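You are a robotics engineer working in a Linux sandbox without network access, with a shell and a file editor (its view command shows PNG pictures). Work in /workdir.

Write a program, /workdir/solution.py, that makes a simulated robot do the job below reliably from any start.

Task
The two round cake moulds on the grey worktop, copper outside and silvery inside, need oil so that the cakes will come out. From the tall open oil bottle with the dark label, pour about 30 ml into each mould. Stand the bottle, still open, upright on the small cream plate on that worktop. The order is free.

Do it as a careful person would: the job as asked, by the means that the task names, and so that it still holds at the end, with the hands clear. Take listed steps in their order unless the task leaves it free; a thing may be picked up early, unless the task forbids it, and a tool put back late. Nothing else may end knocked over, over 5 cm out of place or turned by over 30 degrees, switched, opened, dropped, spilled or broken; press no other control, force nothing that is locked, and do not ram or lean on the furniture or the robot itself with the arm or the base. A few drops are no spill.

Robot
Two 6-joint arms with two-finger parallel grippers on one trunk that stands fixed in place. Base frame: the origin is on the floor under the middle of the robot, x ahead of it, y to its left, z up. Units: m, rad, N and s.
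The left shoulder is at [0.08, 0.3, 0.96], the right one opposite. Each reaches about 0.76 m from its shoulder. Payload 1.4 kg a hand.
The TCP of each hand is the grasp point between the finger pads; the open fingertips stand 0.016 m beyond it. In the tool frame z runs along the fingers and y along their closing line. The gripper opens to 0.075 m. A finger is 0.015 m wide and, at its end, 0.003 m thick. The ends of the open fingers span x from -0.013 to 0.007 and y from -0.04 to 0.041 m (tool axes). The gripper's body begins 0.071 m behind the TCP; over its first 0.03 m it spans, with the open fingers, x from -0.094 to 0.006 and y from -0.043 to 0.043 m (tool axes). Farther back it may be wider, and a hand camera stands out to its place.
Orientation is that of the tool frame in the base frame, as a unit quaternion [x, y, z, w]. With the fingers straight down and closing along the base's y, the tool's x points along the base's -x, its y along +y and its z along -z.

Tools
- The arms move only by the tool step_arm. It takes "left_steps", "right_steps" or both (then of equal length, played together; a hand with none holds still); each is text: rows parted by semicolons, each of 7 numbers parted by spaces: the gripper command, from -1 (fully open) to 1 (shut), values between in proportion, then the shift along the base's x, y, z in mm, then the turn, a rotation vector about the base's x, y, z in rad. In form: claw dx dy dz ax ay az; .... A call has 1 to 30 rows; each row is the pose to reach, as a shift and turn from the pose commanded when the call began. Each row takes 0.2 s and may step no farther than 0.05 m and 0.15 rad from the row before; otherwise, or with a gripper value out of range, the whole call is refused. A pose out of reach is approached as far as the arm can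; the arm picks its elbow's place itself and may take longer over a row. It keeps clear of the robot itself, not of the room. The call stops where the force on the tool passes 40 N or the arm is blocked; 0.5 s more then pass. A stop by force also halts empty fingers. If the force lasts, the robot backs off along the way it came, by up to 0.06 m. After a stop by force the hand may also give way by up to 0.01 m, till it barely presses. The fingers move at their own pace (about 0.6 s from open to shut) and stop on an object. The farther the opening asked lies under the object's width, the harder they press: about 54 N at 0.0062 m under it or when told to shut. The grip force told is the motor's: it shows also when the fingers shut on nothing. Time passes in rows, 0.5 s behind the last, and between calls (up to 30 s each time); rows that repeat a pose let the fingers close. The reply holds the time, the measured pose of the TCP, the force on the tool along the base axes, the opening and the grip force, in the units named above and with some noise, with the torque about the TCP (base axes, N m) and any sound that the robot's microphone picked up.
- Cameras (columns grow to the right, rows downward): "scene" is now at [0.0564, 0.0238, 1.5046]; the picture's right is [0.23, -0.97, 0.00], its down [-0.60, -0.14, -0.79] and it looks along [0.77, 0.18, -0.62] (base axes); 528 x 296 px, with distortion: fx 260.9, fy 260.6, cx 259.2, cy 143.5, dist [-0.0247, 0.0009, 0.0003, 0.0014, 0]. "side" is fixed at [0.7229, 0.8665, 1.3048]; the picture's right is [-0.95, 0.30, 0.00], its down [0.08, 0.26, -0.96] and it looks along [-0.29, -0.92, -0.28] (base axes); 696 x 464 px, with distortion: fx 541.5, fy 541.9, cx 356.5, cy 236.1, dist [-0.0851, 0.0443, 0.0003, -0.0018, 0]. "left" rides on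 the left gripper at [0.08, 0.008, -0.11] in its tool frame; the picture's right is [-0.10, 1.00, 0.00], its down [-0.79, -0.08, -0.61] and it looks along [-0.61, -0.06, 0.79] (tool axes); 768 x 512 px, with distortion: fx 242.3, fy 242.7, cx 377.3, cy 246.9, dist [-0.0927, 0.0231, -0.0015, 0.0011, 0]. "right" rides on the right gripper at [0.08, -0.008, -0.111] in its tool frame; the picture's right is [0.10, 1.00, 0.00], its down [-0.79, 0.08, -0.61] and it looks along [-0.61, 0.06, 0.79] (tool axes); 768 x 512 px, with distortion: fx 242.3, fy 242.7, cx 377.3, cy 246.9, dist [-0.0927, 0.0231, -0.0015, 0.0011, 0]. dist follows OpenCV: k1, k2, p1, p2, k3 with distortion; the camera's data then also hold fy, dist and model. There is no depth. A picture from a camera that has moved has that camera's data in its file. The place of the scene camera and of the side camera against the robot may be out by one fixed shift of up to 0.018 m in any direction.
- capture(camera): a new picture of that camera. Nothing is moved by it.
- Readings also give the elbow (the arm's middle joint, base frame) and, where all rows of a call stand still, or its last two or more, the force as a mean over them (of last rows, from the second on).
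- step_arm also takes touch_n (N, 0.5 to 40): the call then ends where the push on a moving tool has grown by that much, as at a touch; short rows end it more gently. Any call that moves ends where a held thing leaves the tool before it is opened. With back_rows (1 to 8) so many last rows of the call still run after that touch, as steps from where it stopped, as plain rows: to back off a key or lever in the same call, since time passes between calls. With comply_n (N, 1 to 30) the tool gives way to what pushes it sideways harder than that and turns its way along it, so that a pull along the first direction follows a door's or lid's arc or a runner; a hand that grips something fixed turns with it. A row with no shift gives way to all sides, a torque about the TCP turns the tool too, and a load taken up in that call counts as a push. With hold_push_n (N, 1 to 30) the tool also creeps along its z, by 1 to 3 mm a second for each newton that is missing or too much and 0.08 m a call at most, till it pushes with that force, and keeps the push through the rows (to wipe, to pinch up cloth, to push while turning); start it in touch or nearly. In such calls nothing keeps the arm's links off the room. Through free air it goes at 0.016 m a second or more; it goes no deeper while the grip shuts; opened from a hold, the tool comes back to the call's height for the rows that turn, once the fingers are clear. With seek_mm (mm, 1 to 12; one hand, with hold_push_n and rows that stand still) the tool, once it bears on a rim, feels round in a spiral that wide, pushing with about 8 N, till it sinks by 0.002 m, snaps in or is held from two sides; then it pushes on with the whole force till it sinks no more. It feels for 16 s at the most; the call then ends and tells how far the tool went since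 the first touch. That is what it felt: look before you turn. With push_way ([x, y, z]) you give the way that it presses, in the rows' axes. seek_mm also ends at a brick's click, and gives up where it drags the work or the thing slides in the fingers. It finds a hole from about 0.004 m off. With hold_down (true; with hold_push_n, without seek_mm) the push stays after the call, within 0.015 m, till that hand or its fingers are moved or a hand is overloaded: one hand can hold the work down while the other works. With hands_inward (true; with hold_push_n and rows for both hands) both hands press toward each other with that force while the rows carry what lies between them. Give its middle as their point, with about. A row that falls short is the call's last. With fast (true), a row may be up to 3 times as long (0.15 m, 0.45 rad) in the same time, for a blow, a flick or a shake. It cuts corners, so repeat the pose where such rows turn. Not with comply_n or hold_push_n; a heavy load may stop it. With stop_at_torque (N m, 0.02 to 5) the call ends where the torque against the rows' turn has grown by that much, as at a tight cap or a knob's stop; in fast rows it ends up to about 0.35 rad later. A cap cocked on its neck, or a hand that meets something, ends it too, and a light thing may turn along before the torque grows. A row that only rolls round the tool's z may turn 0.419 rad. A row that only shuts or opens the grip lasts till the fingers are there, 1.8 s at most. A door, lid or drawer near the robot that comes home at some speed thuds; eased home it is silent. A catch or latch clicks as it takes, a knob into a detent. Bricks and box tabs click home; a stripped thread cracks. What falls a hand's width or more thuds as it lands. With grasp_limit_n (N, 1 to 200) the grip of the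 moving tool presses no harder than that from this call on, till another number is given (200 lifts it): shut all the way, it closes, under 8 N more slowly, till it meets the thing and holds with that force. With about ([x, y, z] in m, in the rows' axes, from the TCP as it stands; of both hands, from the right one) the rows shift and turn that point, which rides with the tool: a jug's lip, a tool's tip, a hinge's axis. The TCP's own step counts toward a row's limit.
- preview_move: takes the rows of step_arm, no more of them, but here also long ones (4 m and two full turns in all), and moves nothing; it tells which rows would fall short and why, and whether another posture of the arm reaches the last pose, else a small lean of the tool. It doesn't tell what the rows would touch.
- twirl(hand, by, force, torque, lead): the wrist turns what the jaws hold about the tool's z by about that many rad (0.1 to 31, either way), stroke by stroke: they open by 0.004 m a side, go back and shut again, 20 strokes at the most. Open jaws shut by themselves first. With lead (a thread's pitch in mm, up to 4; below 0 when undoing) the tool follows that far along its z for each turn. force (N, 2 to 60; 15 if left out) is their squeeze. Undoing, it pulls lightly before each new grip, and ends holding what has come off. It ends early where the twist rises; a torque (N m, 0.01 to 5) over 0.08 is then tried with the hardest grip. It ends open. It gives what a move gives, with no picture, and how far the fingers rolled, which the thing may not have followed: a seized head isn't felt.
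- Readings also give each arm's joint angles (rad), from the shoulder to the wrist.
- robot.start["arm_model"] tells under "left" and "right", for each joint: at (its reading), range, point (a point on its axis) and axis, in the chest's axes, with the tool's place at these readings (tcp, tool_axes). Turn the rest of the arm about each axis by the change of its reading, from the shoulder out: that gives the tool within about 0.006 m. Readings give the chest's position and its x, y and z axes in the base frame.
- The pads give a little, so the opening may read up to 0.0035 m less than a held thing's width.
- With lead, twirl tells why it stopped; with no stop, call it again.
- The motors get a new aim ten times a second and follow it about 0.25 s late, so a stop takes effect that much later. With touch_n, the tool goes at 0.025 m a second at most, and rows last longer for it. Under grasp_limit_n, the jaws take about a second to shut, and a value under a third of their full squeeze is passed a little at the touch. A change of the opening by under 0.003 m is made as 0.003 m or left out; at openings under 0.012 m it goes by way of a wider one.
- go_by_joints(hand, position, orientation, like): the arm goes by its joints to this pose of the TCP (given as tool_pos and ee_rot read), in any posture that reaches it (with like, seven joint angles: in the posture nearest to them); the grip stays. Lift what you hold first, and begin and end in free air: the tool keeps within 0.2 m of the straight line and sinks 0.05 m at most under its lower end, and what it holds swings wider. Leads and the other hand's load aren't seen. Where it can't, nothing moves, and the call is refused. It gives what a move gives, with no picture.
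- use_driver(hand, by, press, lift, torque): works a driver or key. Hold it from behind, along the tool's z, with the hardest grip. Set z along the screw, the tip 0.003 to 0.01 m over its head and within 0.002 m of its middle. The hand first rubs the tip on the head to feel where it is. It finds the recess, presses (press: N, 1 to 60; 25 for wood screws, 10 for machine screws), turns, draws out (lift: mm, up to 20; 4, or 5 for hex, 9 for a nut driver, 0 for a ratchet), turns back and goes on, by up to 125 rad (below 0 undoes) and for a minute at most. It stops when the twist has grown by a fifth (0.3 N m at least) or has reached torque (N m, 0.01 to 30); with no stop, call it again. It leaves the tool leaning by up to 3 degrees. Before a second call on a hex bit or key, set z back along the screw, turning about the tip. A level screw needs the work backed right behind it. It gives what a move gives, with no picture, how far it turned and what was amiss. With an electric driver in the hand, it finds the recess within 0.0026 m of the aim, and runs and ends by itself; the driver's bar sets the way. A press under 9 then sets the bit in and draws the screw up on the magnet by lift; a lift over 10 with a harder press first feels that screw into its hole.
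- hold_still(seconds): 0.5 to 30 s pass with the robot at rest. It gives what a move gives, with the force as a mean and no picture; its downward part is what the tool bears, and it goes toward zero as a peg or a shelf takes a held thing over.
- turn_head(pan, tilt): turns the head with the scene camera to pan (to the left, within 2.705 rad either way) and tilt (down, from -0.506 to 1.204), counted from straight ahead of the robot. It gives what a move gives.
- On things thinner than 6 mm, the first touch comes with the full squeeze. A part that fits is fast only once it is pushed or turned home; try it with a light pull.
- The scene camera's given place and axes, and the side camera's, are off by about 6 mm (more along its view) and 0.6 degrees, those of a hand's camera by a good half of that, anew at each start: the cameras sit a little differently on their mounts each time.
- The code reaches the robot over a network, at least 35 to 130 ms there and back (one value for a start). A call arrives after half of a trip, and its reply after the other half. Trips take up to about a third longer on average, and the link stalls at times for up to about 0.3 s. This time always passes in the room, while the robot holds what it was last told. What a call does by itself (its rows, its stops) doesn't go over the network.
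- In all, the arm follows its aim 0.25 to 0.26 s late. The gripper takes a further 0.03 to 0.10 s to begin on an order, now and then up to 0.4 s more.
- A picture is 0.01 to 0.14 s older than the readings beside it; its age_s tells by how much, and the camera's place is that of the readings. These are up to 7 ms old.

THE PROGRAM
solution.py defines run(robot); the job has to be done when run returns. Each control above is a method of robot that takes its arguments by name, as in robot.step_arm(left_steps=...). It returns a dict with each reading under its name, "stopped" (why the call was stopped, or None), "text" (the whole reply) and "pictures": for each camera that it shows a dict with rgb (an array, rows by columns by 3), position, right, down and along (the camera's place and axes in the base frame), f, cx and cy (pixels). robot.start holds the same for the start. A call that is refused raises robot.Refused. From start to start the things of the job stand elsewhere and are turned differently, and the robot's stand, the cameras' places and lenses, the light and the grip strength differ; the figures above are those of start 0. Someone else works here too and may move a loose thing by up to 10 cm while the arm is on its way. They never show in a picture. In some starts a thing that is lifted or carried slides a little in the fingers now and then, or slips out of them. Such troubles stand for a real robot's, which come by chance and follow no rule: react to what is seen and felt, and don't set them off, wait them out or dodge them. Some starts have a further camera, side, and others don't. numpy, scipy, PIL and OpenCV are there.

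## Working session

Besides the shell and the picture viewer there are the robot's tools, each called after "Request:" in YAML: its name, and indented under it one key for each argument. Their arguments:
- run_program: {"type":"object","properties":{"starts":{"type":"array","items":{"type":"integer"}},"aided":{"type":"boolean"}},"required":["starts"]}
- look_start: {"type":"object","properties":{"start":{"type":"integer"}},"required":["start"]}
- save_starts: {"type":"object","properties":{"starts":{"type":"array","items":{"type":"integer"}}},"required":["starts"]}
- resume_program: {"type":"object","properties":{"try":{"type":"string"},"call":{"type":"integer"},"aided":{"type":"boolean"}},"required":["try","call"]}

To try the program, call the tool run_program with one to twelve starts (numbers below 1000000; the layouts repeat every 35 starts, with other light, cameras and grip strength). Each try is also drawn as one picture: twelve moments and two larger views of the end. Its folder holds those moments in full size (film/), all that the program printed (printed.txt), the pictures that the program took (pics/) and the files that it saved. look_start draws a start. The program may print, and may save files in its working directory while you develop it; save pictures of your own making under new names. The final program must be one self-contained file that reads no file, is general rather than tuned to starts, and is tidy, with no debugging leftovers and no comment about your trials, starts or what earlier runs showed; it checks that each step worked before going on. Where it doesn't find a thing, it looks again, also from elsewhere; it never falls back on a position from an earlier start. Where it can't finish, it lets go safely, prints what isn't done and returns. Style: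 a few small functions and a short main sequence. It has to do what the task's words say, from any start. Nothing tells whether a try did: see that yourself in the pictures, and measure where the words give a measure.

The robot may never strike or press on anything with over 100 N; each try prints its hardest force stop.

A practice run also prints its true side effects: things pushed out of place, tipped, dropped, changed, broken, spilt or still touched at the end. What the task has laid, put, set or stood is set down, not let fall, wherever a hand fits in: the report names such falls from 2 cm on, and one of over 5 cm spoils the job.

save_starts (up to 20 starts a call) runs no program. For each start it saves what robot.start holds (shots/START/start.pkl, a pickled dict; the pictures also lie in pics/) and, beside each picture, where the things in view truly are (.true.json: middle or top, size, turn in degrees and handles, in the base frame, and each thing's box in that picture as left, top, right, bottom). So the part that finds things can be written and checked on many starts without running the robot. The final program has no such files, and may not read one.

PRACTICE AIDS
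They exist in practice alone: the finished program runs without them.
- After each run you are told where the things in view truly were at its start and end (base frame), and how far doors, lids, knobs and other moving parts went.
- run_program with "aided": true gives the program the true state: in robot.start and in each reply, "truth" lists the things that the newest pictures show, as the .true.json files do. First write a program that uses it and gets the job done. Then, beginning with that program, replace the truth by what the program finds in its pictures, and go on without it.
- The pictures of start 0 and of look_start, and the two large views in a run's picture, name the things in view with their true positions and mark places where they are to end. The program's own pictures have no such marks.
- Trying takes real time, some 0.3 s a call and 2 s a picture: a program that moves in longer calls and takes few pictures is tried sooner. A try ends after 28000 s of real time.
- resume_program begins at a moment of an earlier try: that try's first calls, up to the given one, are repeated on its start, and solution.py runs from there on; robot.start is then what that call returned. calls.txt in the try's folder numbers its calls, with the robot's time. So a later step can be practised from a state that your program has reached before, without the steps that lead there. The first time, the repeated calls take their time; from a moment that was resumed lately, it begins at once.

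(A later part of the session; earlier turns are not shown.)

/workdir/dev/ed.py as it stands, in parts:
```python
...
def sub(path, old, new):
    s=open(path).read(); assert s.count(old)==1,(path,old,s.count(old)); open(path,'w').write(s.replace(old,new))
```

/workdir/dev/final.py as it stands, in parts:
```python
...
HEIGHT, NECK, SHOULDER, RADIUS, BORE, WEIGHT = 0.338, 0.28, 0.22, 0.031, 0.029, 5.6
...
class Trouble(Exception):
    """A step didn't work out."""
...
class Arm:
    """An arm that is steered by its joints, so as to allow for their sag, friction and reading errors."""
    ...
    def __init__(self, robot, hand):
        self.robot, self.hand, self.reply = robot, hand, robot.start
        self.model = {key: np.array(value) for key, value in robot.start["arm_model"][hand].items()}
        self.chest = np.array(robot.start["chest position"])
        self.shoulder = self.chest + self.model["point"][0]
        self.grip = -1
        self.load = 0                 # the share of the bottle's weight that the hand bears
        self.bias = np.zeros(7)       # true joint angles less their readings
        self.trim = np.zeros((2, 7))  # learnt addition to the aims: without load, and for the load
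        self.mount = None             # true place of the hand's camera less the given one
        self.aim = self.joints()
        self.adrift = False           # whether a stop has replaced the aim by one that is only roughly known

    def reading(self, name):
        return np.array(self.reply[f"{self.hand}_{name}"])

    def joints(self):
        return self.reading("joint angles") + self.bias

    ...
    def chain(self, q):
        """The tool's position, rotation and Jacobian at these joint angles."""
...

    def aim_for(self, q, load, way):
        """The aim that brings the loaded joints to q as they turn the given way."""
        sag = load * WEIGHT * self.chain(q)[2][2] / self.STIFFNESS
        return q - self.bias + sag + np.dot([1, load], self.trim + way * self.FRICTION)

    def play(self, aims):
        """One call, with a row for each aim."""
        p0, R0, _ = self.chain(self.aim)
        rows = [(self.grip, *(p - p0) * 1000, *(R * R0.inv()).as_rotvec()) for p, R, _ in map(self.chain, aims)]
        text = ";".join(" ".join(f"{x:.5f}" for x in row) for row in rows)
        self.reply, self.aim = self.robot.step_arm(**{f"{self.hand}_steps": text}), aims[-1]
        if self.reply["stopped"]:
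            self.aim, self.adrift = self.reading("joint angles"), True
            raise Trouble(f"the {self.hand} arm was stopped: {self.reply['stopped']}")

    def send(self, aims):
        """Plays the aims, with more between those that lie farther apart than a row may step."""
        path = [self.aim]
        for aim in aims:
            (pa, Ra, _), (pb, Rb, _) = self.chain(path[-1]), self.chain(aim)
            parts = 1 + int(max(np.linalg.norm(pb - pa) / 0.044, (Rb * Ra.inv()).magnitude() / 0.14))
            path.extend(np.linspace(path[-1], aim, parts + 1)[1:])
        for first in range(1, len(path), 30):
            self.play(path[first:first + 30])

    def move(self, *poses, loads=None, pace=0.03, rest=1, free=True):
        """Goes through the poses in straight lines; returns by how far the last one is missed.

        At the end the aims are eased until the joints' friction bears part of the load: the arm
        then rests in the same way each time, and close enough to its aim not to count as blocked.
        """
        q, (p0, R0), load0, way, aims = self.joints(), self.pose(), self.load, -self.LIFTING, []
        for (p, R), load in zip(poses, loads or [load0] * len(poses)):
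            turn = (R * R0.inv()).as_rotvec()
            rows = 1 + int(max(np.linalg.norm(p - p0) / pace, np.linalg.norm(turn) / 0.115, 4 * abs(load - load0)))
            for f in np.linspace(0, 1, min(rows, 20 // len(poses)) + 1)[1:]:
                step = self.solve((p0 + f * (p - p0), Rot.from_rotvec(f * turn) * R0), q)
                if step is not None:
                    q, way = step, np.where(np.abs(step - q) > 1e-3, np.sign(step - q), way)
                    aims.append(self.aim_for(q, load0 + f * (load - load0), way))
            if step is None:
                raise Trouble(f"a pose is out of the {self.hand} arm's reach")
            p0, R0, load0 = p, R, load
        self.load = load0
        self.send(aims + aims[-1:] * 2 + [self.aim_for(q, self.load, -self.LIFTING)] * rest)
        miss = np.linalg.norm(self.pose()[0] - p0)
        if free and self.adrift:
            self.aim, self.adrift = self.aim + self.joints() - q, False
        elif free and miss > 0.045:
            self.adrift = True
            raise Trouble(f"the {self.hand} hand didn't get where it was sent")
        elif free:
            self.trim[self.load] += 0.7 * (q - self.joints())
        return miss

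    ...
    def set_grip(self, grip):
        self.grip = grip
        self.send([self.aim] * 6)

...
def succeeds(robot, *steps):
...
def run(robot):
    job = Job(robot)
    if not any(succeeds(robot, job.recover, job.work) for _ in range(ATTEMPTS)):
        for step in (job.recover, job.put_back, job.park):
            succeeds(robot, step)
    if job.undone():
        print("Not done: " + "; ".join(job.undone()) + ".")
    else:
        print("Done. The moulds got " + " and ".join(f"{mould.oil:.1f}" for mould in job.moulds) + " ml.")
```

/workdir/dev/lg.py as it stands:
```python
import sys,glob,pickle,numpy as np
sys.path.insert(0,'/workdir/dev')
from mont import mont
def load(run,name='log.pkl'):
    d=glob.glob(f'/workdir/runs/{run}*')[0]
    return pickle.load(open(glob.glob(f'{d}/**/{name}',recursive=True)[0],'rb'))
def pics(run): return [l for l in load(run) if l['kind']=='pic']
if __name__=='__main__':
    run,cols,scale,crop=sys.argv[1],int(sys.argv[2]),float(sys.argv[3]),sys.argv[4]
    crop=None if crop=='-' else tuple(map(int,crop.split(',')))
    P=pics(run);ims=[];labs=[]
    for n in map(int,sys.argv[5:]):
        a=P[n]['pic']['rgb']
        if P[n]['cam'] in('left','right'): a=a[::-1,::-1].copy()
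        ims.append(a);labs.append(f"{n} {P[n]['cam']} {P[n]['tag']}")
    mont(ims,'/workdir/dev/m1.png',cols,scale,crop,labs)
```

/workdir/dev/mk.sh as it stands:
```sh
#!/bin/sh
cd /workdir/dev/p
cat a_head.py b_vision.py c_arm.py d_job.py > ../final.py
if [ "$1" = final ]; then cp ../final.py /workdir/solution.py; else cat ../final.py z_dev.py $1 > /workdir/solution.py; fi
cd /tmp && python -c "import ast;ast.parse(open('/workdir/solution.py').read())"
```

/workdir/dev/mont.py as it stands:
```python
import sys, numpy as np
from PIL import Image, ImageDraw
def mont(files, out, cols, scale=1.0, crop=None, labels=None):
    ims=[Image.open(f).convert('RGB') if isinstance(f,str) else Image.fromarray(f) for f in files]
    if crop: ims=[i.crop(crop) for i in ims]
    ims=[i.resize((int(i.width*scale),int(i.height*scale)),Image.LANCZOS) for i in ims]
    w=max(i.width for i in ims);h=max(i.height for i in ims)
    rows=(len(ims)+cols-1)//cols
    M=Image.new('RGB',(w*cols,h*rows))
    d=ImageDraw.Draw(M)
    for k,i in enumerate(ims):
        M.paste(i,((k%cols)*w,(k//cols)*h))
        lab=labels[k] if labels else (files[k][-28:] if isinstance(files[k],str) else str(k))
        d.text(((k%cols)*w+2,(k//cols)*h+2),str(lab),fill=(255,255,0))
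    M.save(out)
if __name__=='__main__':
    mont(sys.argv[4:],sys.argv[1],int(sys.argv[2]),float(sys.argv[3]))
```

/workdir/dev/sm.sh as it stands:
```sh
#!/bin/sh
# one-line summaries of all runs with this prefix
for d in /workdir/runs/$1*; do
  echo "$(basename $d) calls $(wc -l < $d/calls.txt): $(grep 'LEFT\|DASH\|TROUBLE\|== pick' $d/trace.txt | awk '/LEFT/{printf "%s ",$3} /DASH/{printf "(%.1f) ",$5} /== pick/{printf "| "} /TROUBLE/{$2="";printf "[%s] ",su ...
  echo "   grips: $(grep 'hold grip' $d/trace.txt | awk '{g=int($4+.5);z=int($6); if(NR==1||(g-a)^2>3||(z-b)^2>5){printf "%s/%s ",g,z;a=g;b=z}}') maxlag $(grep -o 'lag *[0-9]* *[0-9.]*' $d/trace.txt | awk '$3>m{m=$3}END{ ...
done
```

```bash
cd /workdir; cat runs/033_start2004/printed.txt | cut -c1-260; grep 'hold\|look' runs/033_start2004/trace.txt | tail -10
```

```text
load None dt 0.9 err [0.5 0.6 8.4] dq [ 0.1 -3.  -2.4 -7.3  0.1  0.3] moved [ 0.3 -0.4 -0.3 -0.5  1.2  0.2] 0.0606 []
up None dt 0.9 err [ 2.3 -0.1 17. ] dq [ 0.2 -3.1 -1.9 -6.2  0.1  0.3] moved [-0.1 -3.5 -8.2 10.1  0.   0. ] 0.0606 []
same None dt 0.8 err [ 2.   1.1 17. ] dq [ 0.1 -3.1 -1.9 -6.2  0.1  0.3] moved [0.1 0.  0.  0.  0.  0. ] 0.0606 []
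ease None dt 0.8 err [-2.2  0.1 -4.5] dq [-0.2 -1.1 -1.3 -6.   0.1 -0.4] moved [-0.4  0.2  1.5  1.8 -1.6  0. ] 0.0606 []
same None dt 0.9 err [-2.   0.2 -5.7] dq [-0.2 -1.3 -1.3 -6.   0.2 -0.3] moved [ 0.   0.1  0.   0.  -0.1 -0.1] 0.0606 []
up None dt 1.3 err [ 1.1 -1.5 18.3] dq [ 0.3 -2.9 -2.1 -5.9  0.1  0.1] moved [  0.2  -1.5 -14.6  11.9   2.2   0.4] 0.0606 []
ease None dt 0.9 err [-0.6 -0.6 -2.4] dq [-0.1 -1.2 -1.  -5.9  0.2  0. ] moved [-0.3  0.4  1.   1.9 -1.7 -0.6] 0.0606 []
far None dt 1.5 err [-9.3 -3.7 44.1] dq [ 0.3 -0.8 -0.2 -6.8 -0.5  0.2] moved [-16.8 -28.7  16.9   4.4  -6.8  -0.7] 0.0606 []
ease None dt 0.9 err [  0.9  -1.1 -14.1] dq [-0.1 -1.5 -1.4 -6.7 -0.2 -0.2] moved [-0.3  2.8  3.3  1.8 -1.8 -0.3] 0.0606 []
down None dt 1.2 err [  0.8  -1.  -18.4] dq [-0.1 -1.7 -1.5 -7.1 -0.4 -0.4] moved [ 0.1 -0.1  2.7 -1.7  0.   0. ] 0.0606 []
down None dt 0.9 err [  1.3  -0.3 -20.1] dq [-0.1 -1.9 -1.4 -7.3  0.  -0.3] moved [-0.1  0.   2.4 -2.1 -0.5 -0.1] 0.0606 []
down None dt 0.9 err [  1.   -0.4 -19.4] dq [-0.1 -2.  -1.  -7.7 -0.  -0.3] moved [ 0.  -0.1  2.1 -1.9  0.1  0. ] 0.0606 []
down None dt 0.8 err [  1.2  -0.3 -19.7] dq [-0.1 -2.  -1.1 -7.5  0.  -0.3] moved [ 0.   0.   0.6 -0.6 -0.1  0. ] 0.0606 []
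down None dt 0.8 err [  1.2  -0.3 -19.5] dq [-0.1 -2.  -1.1 -7.5  0.  -0.3] moved [ 0.   0.   0.4 -0.4  0.   0. ] 0.0606 []
down None dt 0.8 err [  1.1  -0.3 -20. ] dq [-0.1 -2.  -1.1 -7.5  0.  -0.3] moved [ 0.   0.   0.5 -0.5  0.   0. ] 0.0604 []
same None dt 0.9 err [  1.1  -0.3 -20. ] dq [-0.1 -2.  -1.1 -7.5  0.  -0.3] moved [0. 0. 0. 0. 0. 0.] 0.0604 []
tilt None dt 1.2 err [-5.8  1.3 23.7] dq [-0.3 -1.1 -0.8 -5.9  0.3 -1.5] moved [ 35.8   6.6   2.5 -19.   52.3 -42.9] 0.0604 []
back None dt 1.2 err [-1.3 -1.7 15. ] dq [ 0.2 -2.3 -2.6 -5.9 -0.3  0.2] moved [-35.3  -7.7 -12.1  23.7 -50.3  43.1] 0.0606 []
over None dt 1.5 err [-4.   5.  13.3] dq [-0.4 -2.3 -3.4 -6.   0.3  0.2] moved [ 17.6  26.2 -19.   -5.4   7.6   1.1] 0.0606 []
set 0.040 None dt 1.0 err [ -3.4  -0.7 -25.1] dq [-0.2 -2.3 -1.7 -7.3  0.1 -0.1] moved [ -0.9   3.9  16.1 -14.2  -1.4  -0.4] 0.0606 []
set 0.025 None dt 0.9 err [ -2.7  -0.4 -10.8] dq [-0.2 -1.5 -1.1 -7.   0.1 -0.1] moved [ 0.   0.1  1.6 -3.4  0.   0. ] 0.0606 []
set 0.012 None dt 0.8 err [-2.3 -0.3 -9.2] dq [-0.2 -1.5 -1.  -6.8  0.1 -0.1] moved [ 0.   0.9  1.6 -2.8  0.   0. ] 0.0606 []
set 0.000 None dt 0.9 err [-1.3 -0.   1.3] dq [-0.2 -0.9 -0.8 -6.1  0.1 -0.1] moved [ 0.   0.4  1.2 -3.1  0.   0. ] 0.0606 []
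set -0.012 None dt 0.8 err [ 0.6  0.9 13.9] dq [-0.2 -0.5 -0.4 -4.9  0.2 -0.1] moved [ 0.   0.6  1.  -3.6 -0.1  0. ] 0.0606 []
set -0.024 None dt 0.8 err [ 2.4  1.1 24.1] dq [-0.2 -0.1 -0.2 -3.8  0.1 -0.1] moved [ 0.   0.8  0.9 -3.4  0.1  0. ] 0.0606 []
unload None dt 0.9 err [ 0.9  0.4 -1.1] dq [-0.2  0.2  0.1  1.8  0.1 -0.2] moved [ 0.  -0.1 -2.4  5.3  0.   0.1] 0.0604 []
  38.1 c17 look pic 7 bias [ 5.4 -0.3 -1.7]  ([0.68, -0.14, 1.059], 0, [0.89, 1.228])
  53.4 c26 look pic 8 bias [ 5.7 -0.9 -1.7]  ([0.679, -0.139, 1.105], 1, [0.936, 1.275])
  53.4    hold grip 121.3 z -2.7 y -0.1 pitch 8.6 roll -0.3
  55.6 c29 look pic 9 bias [ 5.6 -0.3 -1.6]  ([0.681, -0.14, 1.174], 0, [1.005, 1.343])
  55.6    hold grip 122.3 z -2.4 y -0.0 pitch 8.6 roll -0.3
  58.0 c32 look pic 10 bias [ 5.4 -0.1 -1.4]  ([0.583, -0.3, 1.227], 1, [1.057, 1.396])
  58.0    hold grip 120.7 z -4.2 y -1.1 pitch 10.2 roll -1.1
  66.7 c42 look pic 11 bias [ 5.6  0.2 -1.5]  ([0.577, -0.303, 1.255], 4, [1.083, 1.426])
  66.7    hold grip 117.3 z -10.7 y -3.0 pitch 13.9 roll -2.0
  74.3 c51 look pic 12 bias [ 5.3 -0.3 -1.7]  ([0.683, -0.138, 1.059], 1, [0.89, 1.229])
```

```bash
cd /workdir; cat > dev/t39.py <<'E'
import sys,glob,os,numpy as np
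sys.path.insert(0,'/workdir/dev')
from lg import load
np.set_printoptions(precision=1,suppress=True,linewidth=200)
for d in sorted(sum([glob.glob('/workdir/runs/%s*'%p) for p in sys.argv[1:]],[])):
    run=os.path.basename(d)
    L=load(run); up=[];rd=[];po=[];q6=[];oth=[]
    for l in L:
        if l['kind']=='step_arm' and 'aim' in l and l['load']==1 and 'right_steps' in l['kw']:
            q=np.array(l['r']['right_joint angles']); lag=np.degrees(q-l['aim']); b=np.degrees(l['bias'])
            (up if abs(q[6])<.35 else rd if abs(q[6])<1.2 else po).append(lag[4]); oth.append(np.abs(lag+b)[[0,1,3,5,6]]); bb=b[4]
            if abs(q[6])>=1.2: q6.append(np.degrees(q[5]))
    f=lambda a:'%.1f %.1f'%(np.median(a),np.max(a)) if a else '-'
    print(run,'bias %.1f'%bb,'upright',f(up),'| read',f(rd),'| pour',f(po),'q6 %.0f %.0f'%(min(q6),max(q6)) if q6 else '','other',np.max(oth,0))
E
python dev/t39.py 020 025 026
```

```text
020_start1001 bias 0.9 upright 5.6 7.0 | read 4.9 5.7 | pour 4.6 5.5 q6 125 143 other [0.4 1.9 2.2 1.3 3.4]
020_start1013 bias -1.6 upright 5.1 6.3 | read 3.6 5.0 | pour 3.6 5.4 q6 130 151 other [0.5 1.7 1.9 1.5 2.1]
020_start1027 bias 3.3 upright 5.3 5.8 | read 3.6 4.3 | pour 3.4 4.6 q6 140 160 other [0.4 1.7 2.3 3.1 2.7]
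020_start1044 bias 3.5 upright 5.6 6.7 | read 4.9 5.3 | pour 4.6 5.3 q6 132 152 other [0.6 1.4 1.5 2.6 1.8]
020_start1052 bias 1.5 upright 5.3 6.6 | read 4.1 5.8 | pour 3.5 5.4 q6 127 147 other [0.4 1.5 1.3 2.1 6.5]
020_start1066 bias 2.5 upright 5.9 6.4 | read 5.0 5.9 | pour 4.5 5.7 q6 126 142 other [0.4 2.  2.3 0.9 3. ]
020_start1075 bias -0.5 upright 3.4 6.0 | read - | pour -  other [0.2 1.1 1.7 0.6 1.9]
020_start1089 bias -2.6 upright 5.3 5.8 | read 2.9 4.4 | pour 2.9 4.4 q6 138 155 other [0.5 1.6 1.5 3.7 5. ]
020_start1093 bias 2.2 upright 5.8 6.5 | read 4.2 5.6 | pour 4.0 5.7 q6 129 148 other [0.5 1.6 1.7 2.3 7.2]
020_start1104 bias -0.4 upright 5.6 6.2 | read 3.5 4.0 | pour 3.1 4.0 q6 145 159 other [0.4 2.8 1.5 2.1 1.8]
025_start1075 bias -0.0 upright 5.4 6.4 | read 3.8 5.5 | pour 4.3 5.5 q6 127 149 other [0.5 1.3 1.6 1.1 2.6]
025_start11 bias -2.2 upright 5.9 6.8 | read 4.8 5.8 | pour 4.9 5.5 q6 134 151 other [0.4 3.3 3.7 2.1 2.3]
025_start26 bias -0.1 upright 6.1 6.6 | read 4.1 5.5 | pour 3.6 5.2 q6 141 150 other [0.4 2.5 2.7 2.1 2.5]
025_start32 bias 1.8 upright 5.7 6.9 | read 4.1 4.9 | pour 3.8 8.0 q6 143 151 other [0.6 6.3 7.6 1.6 2.9]
025_start46 bias -1.6 upright 5.5 6.7 | read 4.6 5.3 | pour 4.5 5.4 q6 133 150 other [0.3 3.2 5.1 2.3 2.9]
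025_start67 bias 1.7 upright 5.9 6.9 | read 3.8 4.3 | pour 3.8 4.7 q6 145 154 other [0.3 2.1 5.4 2.1 3.1]
026_start2001 bias 2.0 upright 6.0 6.8 | read 4.3 5.6 | pour 4.2 5.4 q6 131 152 other [0.4 1.6 1.6 2.5 2.6]
026_start2004 bias 5.2 upright -0.6 1.6 | read -8.0 -8.0 | pour -  other [ 3.2  2.3  1.7  6.  13.1]
026_start2007 bias 3.1 upright 5.2 6.3 | read 2.9 4.7 | pour 3.1 4.4 q6 141 160 other [0.4 1.8 2.2 3.1 4.4]
026_start2010 bias 0.8 upright 5.7 6.9 | read 5.2 5.9 | pour 4.9 5.4 q6 124 145 other [0.4 1.5 1.9 1.6 1.3]
026_start2012 bias -1.8 upright 5.5 6.3 | read 3.8 5.0 | pour 3.5 4.7 q6 138 155 other [0.4 1.4 1.5 2.  1.5]
026_start2015 bias 0.7 upright 5.2 6.3 | read 4.8 5.5 | pour 4.4 5.3 q6 128 146 other [0.4 1.6 3.5 1.9 2.8]
026_start2017 bias 5.4 upright 6.0 7.0 | read 3.9 4.6 | pour 3.6 5.0 q6 141 157 other [0.5 1.5 1.8 2.2 1.5]
026_start2020 bias 0.0 upright 6.1 7.0 | read 5.6 6.2 | pour 5.0 5.6 q6 127 149 other [0.6 1.7 1.7 0.7 2.5]
026_start2023 bias 2.7 upright 5.9 6.6 | read 4.7 5.3 | pour 4.2 5.0 q6 135 153 other [0.4 1.6 1.9 2.6 3.3]
026_start2025 bias 1.4 upright 5.5 6.3 | read 3.3 5.1 | pour 3.1 5.1 q6 133 153 other [0.8 1.7 2.  2.9 2. ]
026_start2029 bias 1.0 upright 5.8 6.7 | read 4.7 5.4 | pour 4.0 4.9 q6 136 155 other [0.4 1.5 1.6 2.4 4.6]
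026_start2033 bias -1.2 upright 5.5 6.3 | read 3.5 4.0 | pour 3.5 5.8 q6 144 151 other [0.4 3.2 2.9 2.4 2. ]
```

```bash
cd /workdir; cp -r dev/p dev/p_033; cat dev/ed.py; python - <<'E'
exec(open('/workdir/dev/ed.py').read())
sub(C, '''        self.adrift = False           # whether a stop has replaced the aim by one that is only roughly known
''', '''        self.adrift = False           # whether the aim is only roughly known, as after a stop
        self.max_lag = 0.18           # a joint that ends rows much farther from its aim counts as blocked
''')
sub(C, '''    def aim_for(self, q, load, way):
        """The aim that brings the loaded joints to q as they turn the given way."""
        sag = load * WEIGHT * self.chain(q)[2][2] / self.STIFFNESS
        return q - self.bias + sag + np.dot([1, load], self.trim + way * self.FRICTION)

    def play(self, aims):
        """One call, with a row for each aim."""
        p0, R0, _ = self.chain(self.aim)
        rows = [(self.grip, *(p - p0) * 1000, *(R * R0.inv()).as_rotvec()) for p, R, _ in map(self.chain, aims)]
        text = ";".join(" ".join(f"{x:.5f}" for x in row) for row in rows)
        self.reply, self.aim = self.robot.step_arm(**{f"{self.hand}_steps": text}), aims[-1]
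        if self.reply["stopped"]:
            self.aim, self.adrift = self.reading("joint angles"), True
            raise Trouble(f"the {self.hand} arm was stopped: {self.reply['stopped']}")
''', '''    def lag(self, q, load):
        """How far the loaded joints truly lie from their aims, friction aside."""
        return self.bias - load * WEIGHT * self.chain(q)[2][2] / self.STIFFNESS

    def aim_for(self, q, load, way):
        """The aim that brings the loaded joints to q as they turn the given way."""
        return q - self.lag(q, load) + np.dot([1, load], self.trim + way * self.FRICTION)

    def note(self, reply, aim):
        self.reply, self.aim = reply, aim
        if reply["stopped"]:
            self.aim, self.adrift = self.aim_for(self.joints(), self.load, -self.LIFTING), True
            self.max_lag -= 0.02 * ("blocked" in reply["stopped"])
            raise Trouble(f"the {self.hand} arm was stopped: {reply['stopped']}")

    def play(self, aims):
        """One call, with a row for each aim."""
        p0, R0, _ = self.chain(self.aim)
        rows = [(self.grip, *(p - p0) * 1000, *(R * R0.inv()).as_rotvec()) for p, R, _ in map(self.chain, aims)]
        text = ";".join(" ".join(f"{x:.5f}" for x in row) for row in rows)
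        self.note(self.robot.step_arm(**{f"{self.hand}_steps": text}), aims[-1])

    def creep(self, aims):
        """Goes to each aim by the joints. That is slow, but it bears more lag and needs no known aim to start."""
        for aim in aims:
            if not np.allclose(aim, self.aim):
                (p, R, _), self.adrift = self.chain(aim), False
                goal = {"position": p.tolist(), "orientation": R.as_quat().tolist(), "like": aim.tolist()}
                self.note(self.robot.go_by_joints(hand=self.hand, **goal), aim)
''')
sub(C, '''        for first in range(1, len(path), 30):
            self.play(path[first:first + 30])
''', '''        creeping = self.adrift or np.abs(self.lag(path[-1], self.load)).max() > self.max_lag
        for first in range(1, len(path), 30):
            (self.creep if creeping else self.play)(path[first:first + 30])
''')
sub(C, '''        if free and self.adrift:
            self.aim, self.adrift = self.aim + self.joints() - q, False
        elif free and miss > 0.045:
            self.adrift = True
            raise Trouble(f"the {self.hand} hand didn't get where it was sent")
        elif free:
            self.trim''', '''        if free and miss > 0.045:
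            self.adrift = True
            raise Trouble(f"the {self.hand} hand didn't get where it was sent")
        if free:
            self.trim''')
sub(C, '''        self.send([self.aim] * 6)''', '''        self.play([self.aim] * 6)''')
sub(D, '''        for step in (job.recover, job.put_back, job.park):
            succeeds(robot, step)
''', '''        any(succeeds(robot, free_hand, job.park) for free_hand in (job.recover, job.put_back, job.put_back))
''')
E
sh dev/mk.sh
```

```text
A,B,C,D=['/workdir/dev/p/'+n for n in ('a_head.py','b_vision.py','c_arm.py','d_job.py')]
def sub(path, old, new):
    s=open(path).read(); assert s.count(old)==1,(path,old,s.count(old)); open(path,'w').write(s.replace(old,new))
```

Request:
run_program:
  starts: [2004,2017]
  aided: true

```text
start 2004: the program ran to its end; ended at 234 s after 177 calls; force stops 0; side effects: none; picture: runs/034_start2004/film.png
truly, at the start (base frame, m): oil bottle middle [0.68, -0.14, 1.059], turned -90.0 degrees; copper cake mould middle [0.64, 0.18, 0.931], turned -90.0 degrees; copper cake mould middle [0.62, 0.0, 0.931], turned -90.0 degrees; dessert plate middle [0.61, -0.28, 0.901], turned -90.0 degrees; lid middle [0.55, -0.12, 0.898], turned -90.0 degrees; hob four zone key middle [0.554, 0.54, 0.896], slid to -0.0 (shut 0.0, open 0.002); oven temperature dial middle [0.529, 0.55, 0.764], turned to 0.0 degrees (shut 0.0, open 260.0); hob three zone key middle [0.554, 0.58, 0.896], slid to -0.0 (shut 0.0, open 0.002); utensil drawer middle [0.706, -0.211, 0.753], slid to 0.0 (shut 0.0, open 0.359); cutlery drawer middle [0.706, 0.192, 0.753], slid to 0.0 (shut 0.0, open 0.359); hob two zone key middle [0.554, 0.62, 0.896], slid to -0.0 (shut 0.0, open 0.002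); hob one zone key middle [0.554, 0.66, 0.896], slid to -0.0 (shut 0.0, open 0.002); tea towel middle [0.746, -0.407, 1.126], its own corners [[0.709, -0.453, 0.891], [0.651, -0.453, 0.951], [0.743, -0.403, 1.495], [0.711, -0.341, 1.111]], 8% lying open; lamp button middle [0.815, 0.175, 0.908], slid to -0.0 (shut 0.0, open 0.004)
truly, at the end (base frame, m): oil bottle middle [0.607, -0.282, 1.064], turned -99.0 degrees; copper cake mould middle [0.64, 0.18, 0.931], turned -90.0 degrees; copper cake mould middle [0.62, 0.0, 0.931], turned -90.0 degrees; dessert plate middle [0.61, -0.28, 0.901], turned -90.0 degrees; hob four zone key middle [0.554, 0.54, 0.896], slid to -0.0 (shut 0.0, open 0.002); hob three zone key middle [0.554, 0.58, 0.896], slid to -0.0 (shut 0.0, open 0.002); hob two zone key middle [0.554, 0.62, 0.896], slid to -0.0 (shut 0.0, open 0.002); oven temperature dial middle [0.529, 0.55, 0.764], turned to 0.0 degrees (shut 0.0, open 260.0); hob one zone key middle [0.554, 0.66, 0.896], slid to -0.0 (shut 0.0, open 0.002); lid middle [0.55, -0.12, 0.898], turned -90.0 degrees; tea towel middle [0.746, -0.407, 1.126], its own corners [[0.709, -0.453, 0.891], [0.651, -0.453, 0.951], [0.743, -0.403, 1.495], [0.711, -0.341, 1.111]], 8% lying open
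truly, parts that move: hob four zone key slides from 0 (shut) to 2 (open) mm: -0 at the start, -0 to -0 on the way, -0 at the end; oven temperature dial turns from 0 (shut) to 260 (open) degrees: 0 at the start, 0 to 0 on the way, 0 at the end; hob three zone key slides from 0 (shut) to 2 (open) mm: -0 at the start, -0 to -0 on the way, -0 at the end; utensil drawer slides from 0 (shut) to 359 (open) mm: 0 at the start, 0 to 0 on the way, 0 at the end; cutlery drawer slides from 0 (shut) to 359 (open) mm: 0 at the start, 0 to 0 on the way, 0 at the end; hob two zone key slides from 0 (shut) to 2 (open) mm: -0 at the start, -0 to -0 on the way, -0 at the end; hob one zone key slides from 0 (shut) to 2 (open) mm: -0 at the start, -0 to -0 on the way, -0 at the end; lamp button slides from 0 (shut) to 4 (open) mm: -0 at the start, -0 to -0 on the way, -0 at the end
Done. The moulds got 28.9 and 28.7 ml.

start 2017: the program ran to its end; ended at 239 s after 171 calls; force stops 0; side effects: none; picture: runs/034_start2017/film.png
truly, at the start (base frame, m): oil bottle middle [0.657, -0.092, 1.059], turned -82.0 degrees; copper cake mould middle [0.59, 0.23, 0.931], turned -90.0 degrees; copper cake mould middle [0.57, 0.05, 0.931], turned -90.0 degrees; dessert plate middle [0.585, -0.244, 0.901], turned -172.0 degrees; lid middle [0.5, -0.07, 0.898], turned -90.0 degrees; cutlery drawer middle [0.656, 0.242, 0.753], slid to 0.0 (shut 0.0, open 0.359); hob four zone key middle [0.504, 0.59, 0.896], slid to -0.0 (shut 0.0, open 0.002); utensil drawer middle [0.656, -0.161, 0.753], slid to 0.0 (shut 0.0, open 0.359); oven temperature dial middle [0.479, 0.6, 0.764], turned to 0.0 degrees (shut 0.0, open 260.0); lamp button middle [0.765, 0.225, 0.908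], slid to -0.0 (shut 0.0, open 0.004); tea towel middle [0.696, -0.357, 1.126], its own corners [[0.659, -0.403, 0.891], [0.601, -0.403, 0.951], [0.693, -0.353, 1.495], [0.661, -0.291, 1.111]], 8% lying open; battery table lamp middle [0.809, 0.225, 1.036], turned -90.0 degrees
truly, at the end (base frame, m): oil bottle middle [0.586, -0.241, 1.064], turned -98.0 degrees; copper cake mould middle [0.59, 0.23, 0.931], turned -90.0 degrees; copper cake mould middle [0.57, 0.05, 0.931], turned -90.0 degrees; dessert plate middle [0.585, -0.244, 0.901], turned -172.0 degrees; hob four zone key middle [0.504, 0.59, 0.896], slid to -0.0 (shut 0.0, open 0.002); oven temperature dial middle [0.479, 0.6, 0.764], turned to 0.0 degrees (shut 0.0, open 260.0); tea towel middle [0.696, -0.357, 1.126], its own corners [[0.659, -0.403, 0.891], [0.601, -0.403, 0.951], [0.693, -0.353, 1.495], [0.661, -0.291, 1.111]], 8% lying open; lid middle [0.5, -0.07, 0.898], turned -90.0 degrees
truly, parts that move: cutlery drawer slides from 0 (shut) to 359 (open) mm: 0 at the start, 0 to 0 on the way, 0 at the end; hob four zone key slides from 0 (shut) to 2 (open) mm: -0 at the start, -0 to -0 on the way, -0 at the end; utensil drawer slides from 0 (shut) to 359 (open) mm: 0 at the start, 0 to 0 on the way, 0 at the end; oven temperature dial turns from 0 (shut) to 260 (open) degrees: 0 at the start, 0 to 0 on the way, 0 at the end; lamp button slides from 0 (shut) to 4 (open) mm: -0 at the start, -0 to -0 on the way, -0 at the end
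Done. The moulds got 30.6 and 31.7 ml.
```

```bash
cd /workdir; sh dev/sm.sh 034; grep -c go_by runs/034*/calls.txt; grep 'move\|TROUBLE\|==\|hold' runs/034_start2004/trace.txt | sed -n '12,50p' | cut -c1-170;  grep 'move\|TROUBLE\|==\|hold' runs/034_start2004/trace.txt | tail -18 | cut -c1-170
```

```text
034_start2004 calls 177: | 128.8 (96.1) 114.4 (96.5) 105.2 (95.9) 101.5 (95.4) 99.9 100.5 (97.8) 89.6 (98.5) 71.9 
   grips: 124/-3 122/-4  maxlag 8.8
034_start2017 calls 171: | 134.3 (95.8) 123.0 (96.5) 109.5 (95.4) 109.4 (96.0) 103.7 104.4 (97.9) 90.1 (98.3) 78.9 (97.3) 72.7 
   grips: 121/-2 121/1  maxlag 8.9
runs/034_start2004/calls.txt:73
runs/034_start2017/calls.txt:57
  45.9 c18 move r 0 0.607 -0.148 1.018 err [-0.5  0.  -0.7] [-0.1  0.2 -0. ] dq [ 0.  -0.   0.   0.2  0.  -0.1] lag  9  1.2 op 75.0
  48.2 c19 move r 0 0.660 -0.140 1.017 err [-0.2  0.6  3.6] [ 0.1 -0.2 -0.1] dq [ 0.1 -0.3 -0.3  0.4  0.2  0. ] lag 14  1.4 op 75.0
  60.2 c32 move r 1 0.659 -0.140 1.075 err [-0.1 -1.8 -8.6] [-0.5  1.  -0. ] dq [-0.2  0.4  0.4  0.3 -0.1 -0.2] lag 51  8.8 op 60.4
  60.2    hold grip 124.2 z -3.0 y 0.0 pitch 7.5 roll 0.1
  68.1 c42 move r 1 0.659 -0.140 1.130 err [ 0.4 -2.4 -5.2] [-0.2  0.7 -0. ] dq [-0.3  0.1  0.3  0.2 -0.2 -0.1] lag 48  8.4 op 60.4
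  68.1    hold grip 124.9 z -2.2 y -0.3 pitch 7.3 roll -0.1
  72.9 c48 move r 1 0.570 -0.153 1.130 err [-0.9 -0.4 -9.1] [-0.5  1.  -0.1] dq [ 0.1  0.2  0.8  0.1  0.2 -0.1] lag 47  8.5 op 60.4
  80.6 c57 move r 1 0.567 -0.205 1.130 err [ 1.4 -1.3 -7.3] [-0.5  1.1 -0. ] dq [-0.3  0.5  0.2  0.6 -0.3  0.1] lag 38  7.1 op 60.4
  80.6    hold grip 123.7 z -2.6 y -0.6 pitch 7.3 roll -0.3
  84.5 c62 move r 1 0.567 -0.206 1.130 err [-1.   0.9  1.3] [ 0.3 -0.3  0.2] dq [ 0.1 -0.3  0.2 -0.2 -0.1  0.2] lag 36  6.7 op 60.4
  84.5    hold grip 123.5 z -3.1 y -0.6 pitch 7.7 roll -0.3
  87.8 c64 move r 1 0.583 -0.204 1.065 err [-0.1  0.6 -1.3] [-0.3  0.2 -0.1] dq [ 0.1  0.2 -0.  -0.2  0.2 -0.3] lag 32  6.0 op 60.4
  87.8    hold grip 123.5 z -3.3 y -0.4 pitch 8.2 roll -0.2
  89.7 c66 move r 1 0.583 -0.204 1.065 err [1.5 0.  0.4] [-0.5  0.3  0.1] dq [-0.1  0.  -0.3  0.5 -0.3 -0.3] lag 31  6.3 op 60.4
  91.4 c68 move r 1 0.572 -0.214 1.065 err [-0.7  1.3  0.5] [ 0.1 -0.2  0.2] dq [ 0.2 -0.   0.1 -0.4  0.  -0. ] lag 30  5.9 op 60.4
  91.4    hold grip 123.3 z -3.3 y -0.6 pitch 7.8 roll -0.1
  93.3 c70 move r 1 0.572 -0.214 1.065 err [ 0.1  1.  -1.4] [-0.3  0.4  0.1] dq [ 0.1  0.  -0.   0.4 -0.  -0.1] lag 32  6.5 op 60.4
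 100.4 c74 move r 1 0.557 -0.216 1.130 err [-1.2 -2.6  5.3] [ 0.7 -0.9 -0.3] dq [-0.2 -0.5 -0.  -0.3  0.2  0.4] lag 30  6.1 op 60.4
 100.4    hold grip 123.3 z -3.6 y -0.4 pitch 8.2 roll -0.2
 103.5 c78 move r 1 0.557 -0.216 1.130 err [ 0.7  0.3 -0.3] [ 0.3 -0.3  0. ] dq [-0.   0.2  0.  -0.5 -0.   0.2] lag 34  6.3 op 60.4
 103.5    hold grip 123.3 z -4.0 y -0.7 pitch 8.2 roll -0.2
 106.8 c80 move r 1 0.573 -0.214 1.065 err [ 0.5  1.8 -3.6] [-0.7  0.7  0.2] dq [ 0.1  0.3  0.1  0.2 -0.2 -0.4] lag 32  6.2 op 60.4
 106.8    hold grip 123.1 z -3.4 y -0.4 pitch 8.0 roll 0.2
 108.7 c82 move r 1 0.572 -0.214 1.065 err [-1.1  0.2 -0.3] [-0.1 -0.   0. ] dq [ 0.1 -0.1  0.3 -0.3  0.  -0.1] lag 31  5.9 op 60.4
 115.9 c86 move r 1 0.559 -0.216 1.130 err [ 0.4 -2.   3.5] [ 0.7 -0.6 -0.3] dq [-0.2 -0.1 -0.3 -0.1  0.1  0.5] lag 32  6.0 op 60.4
 115.9    hold grip 123.1 z -3.8 y -0.7 pitch 8.5 roll -0.3
 118.8 c90 move r 1 0.559 -0.217 1.130 err [-0.5  0.1  1.2] [ 0.1  0.  -0. ] dq [ 0.1 -0.2 -0.1  0.3  0.1  0.1] lag 33  6.5 op 60.4
 118.8    hold grip 123.8 z -3.9 y 0.1 pitch 8.8 roll -0.4
 122.2 c92 move r 1 0.575 -0.213 1.065 err [ 0.2 -1.2 -3. ] [-0.4  0.4 -0.2] dq [-0.1  0.3  0.2 -0.   0.  -0.2] lag 30  5.8 op 60.4
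 122.2    hold grip 122.3 z -4.1 y -0.5 pitch 8.5 roll 0.0
 124.1 c94 move r 1 0.575 -0.215 1.065 err [-1.  -0.1  0.9] [-0.2  0.2  0.2] dq [ 0.  -0.4  0.3  0.2 -0.2 -0.2] lag 29  5.9 op 60.4
 131.1 c98 move r 1 0.560 -0.216 1.130 err [0.3 0.3 3.4] [ 0.7 -0.7  0. ] dq [ 0.  -0.1 -0.3 -0.2  0.   0.4] lag 31  5.8 op 60.4
 131.1    hold grip 123.3 z -3.4 y -0.4 pitch 8.0 roll -0.1
 134.1 c100 move r 1 0.560 -0.215 1.130 err [-0.5 -0.1 -1.6] [0.1 0.2 0.1] dq [-0.  -0.1  0.3  0.1 -0.1  0.3] lag 35  6.5 op 60.4
 134.1    hold grip 122.5 z -4.8 y -0.9 pitch 9.4 roll -0.5
 137.4 c102 move r 1 0.577 -0.214 1.065 err [1.6 0.7 2.9] [-0.2 -0.5 -0.2] dq [ 0.   0.4 -0.7 -0.4  0.2 -0.6] lag 25  4.9 op 60.4
 137.4    hold grip 122.9 z -3.8 y -0.8 pitch 8.0 roll -0.1
 139.3 c104 move r 1 0.576 -0.213 1.065 err [ 0.7  2.5 -4.5] [-0.7  0.9  0.3] dq [ 0.2  0.4 -0.   0.6 -0.1 -0.3] lag 31  6.2 op 60.4
 146.3 c108 move r 1 0.560 -0.218 1.130 err [-0.8 -1.8  4.5] [ 0.7 -0.9 -0.1] dq [-0.2 -0.4  0.1 -0.5 -0.1  0.3] lag 29  5.7 op 60.4
 177.8    hold grip 122.9 z -3.6 y -1.0 pitch 8.2 roll -0.2
 179.7 c132 move r 1 0.593 -0.028 1.065 err [ 0.4 -0.3  0.6] [-0.6  0.3 -0.2] dq [-0.  -0.  -0.2  0.4  0.1 -0.5] lag 25  4.8 op 60.4
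 186.7 c136 move r 1 0.582 -0.035 1.130 err [-0.6 -1.7 -0.5] [ 0.4 -0.3  0.3] dq [-0.1 -0.5  1.1 -0.7 -0.4  0.4] lag 28  4.9 op 60.4
 186.7    hold grip 122.7 z -4.1 y -0.7 pitch 8.5 roll -0.3
 189.6 c138 move r 1 0.582 -0.035 1.130 err [ 0.6  1.7 -1.2] [ 0.2 -0.2  0.1] dq [ 0.1  0.4 -0.2 -0.4 -0.   0.1] lag 30  5.1 op 60.4
 189.6    hold grip 122.3 z -4.7 y -0.8 pitch 9.7 roll -0.6
 189.6 == stand_on_plate
 201.0 c151 move r 1 0.521 -0.387 1.129 err [ 1.9 -1.9  3.3] [ 0.  -0.4 -0.4] dq [-0.1  0.3 -0.6 -0.1  0.3  0.2] lag 38  7.5 op 60.4
 209.1 c161 move r 1 0.590 -0.281 1.057 err [0.7 0.2 1.3] [ 0.1 -0.4  0. ] dq [-0.   0.   0.  -0.5 -0.1  0.1] lag 43  7.6 op 60.4
 211.2 c164 move r 1 0.590 -0.281 1.042 err [-0.6 -1.4 -0. ] [-0.1  0.1 -0.4] dq [-0.  -0.1  0.   0.2  0.5 -0.1] lag 43  7.8 op 60.4
 211.2 == lower
 213.7 c167 move r 1 0.590 -0.281 1.027 err [-0.4  0.3 -0.8] [-0.2  0.3  0.2] dq [-0.  -0.  -0.1  0.3 -0.2 -0.2] lag 44  8.0 op 60.4
 215.4 c169 move r 1 0.590 -0.281 1.015 err [ 2.1 -0.8  9.6] [-0.1 -1.6 -0.1] dq [-0.1 -0.4 -0.4 -0.8  0.1 -0.2] lag 33  6.2 op 60.4
 217.8 c170 move r 0 0.592 -0.281 1.025 err [-0.4 -1.1 -2.8] [ 0.1 -0.1 -0.1] dq [-0.2  0.2  0.5 -0.8 -0.1  0.1] lag  9  1.4 op 60.4
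 217.8 == let_go
 223.9 c173 move r 0 0.442 -0.282 1.038 err [ 0.4 -0.7 -3.9] [-0.1  0.4  0. ] dq [-0.2  0.5  0.3 -0.4 -0.2 -0.1] lag  6  1.0 op 75.0
 225.3 c174 move r 0 0.425 -0.280 1.031 err [-0.6 -1.  -5.3] [-0.1  0.6  0.2] dq [-0.4  0.4  0.5 -0.3 -0.5 -0.1] lag  4  0.8 op 75.0
 233.8 c176 move r 0 0.330 -0.400 1.100 err [ 1.2 -0.8 -3.3] [-0.5  0.4  0.1] dq [ 0.4  0.3  0.1 -0.1  0.7 -0.5] lag  2  1.1 op 75.0
```

```bash
cd /workdir; cat > dev/p/e5.py <<'E'
_ai = Arm.__init__
def _ai2(s, *a):
    _ai(s, *a); s.max_lag = 0.0 if s.hand == 'right' else 1
Arm.__init__ = _ai2
E
sh dev/mk.sh e5.py
```

```text
(no output)
```

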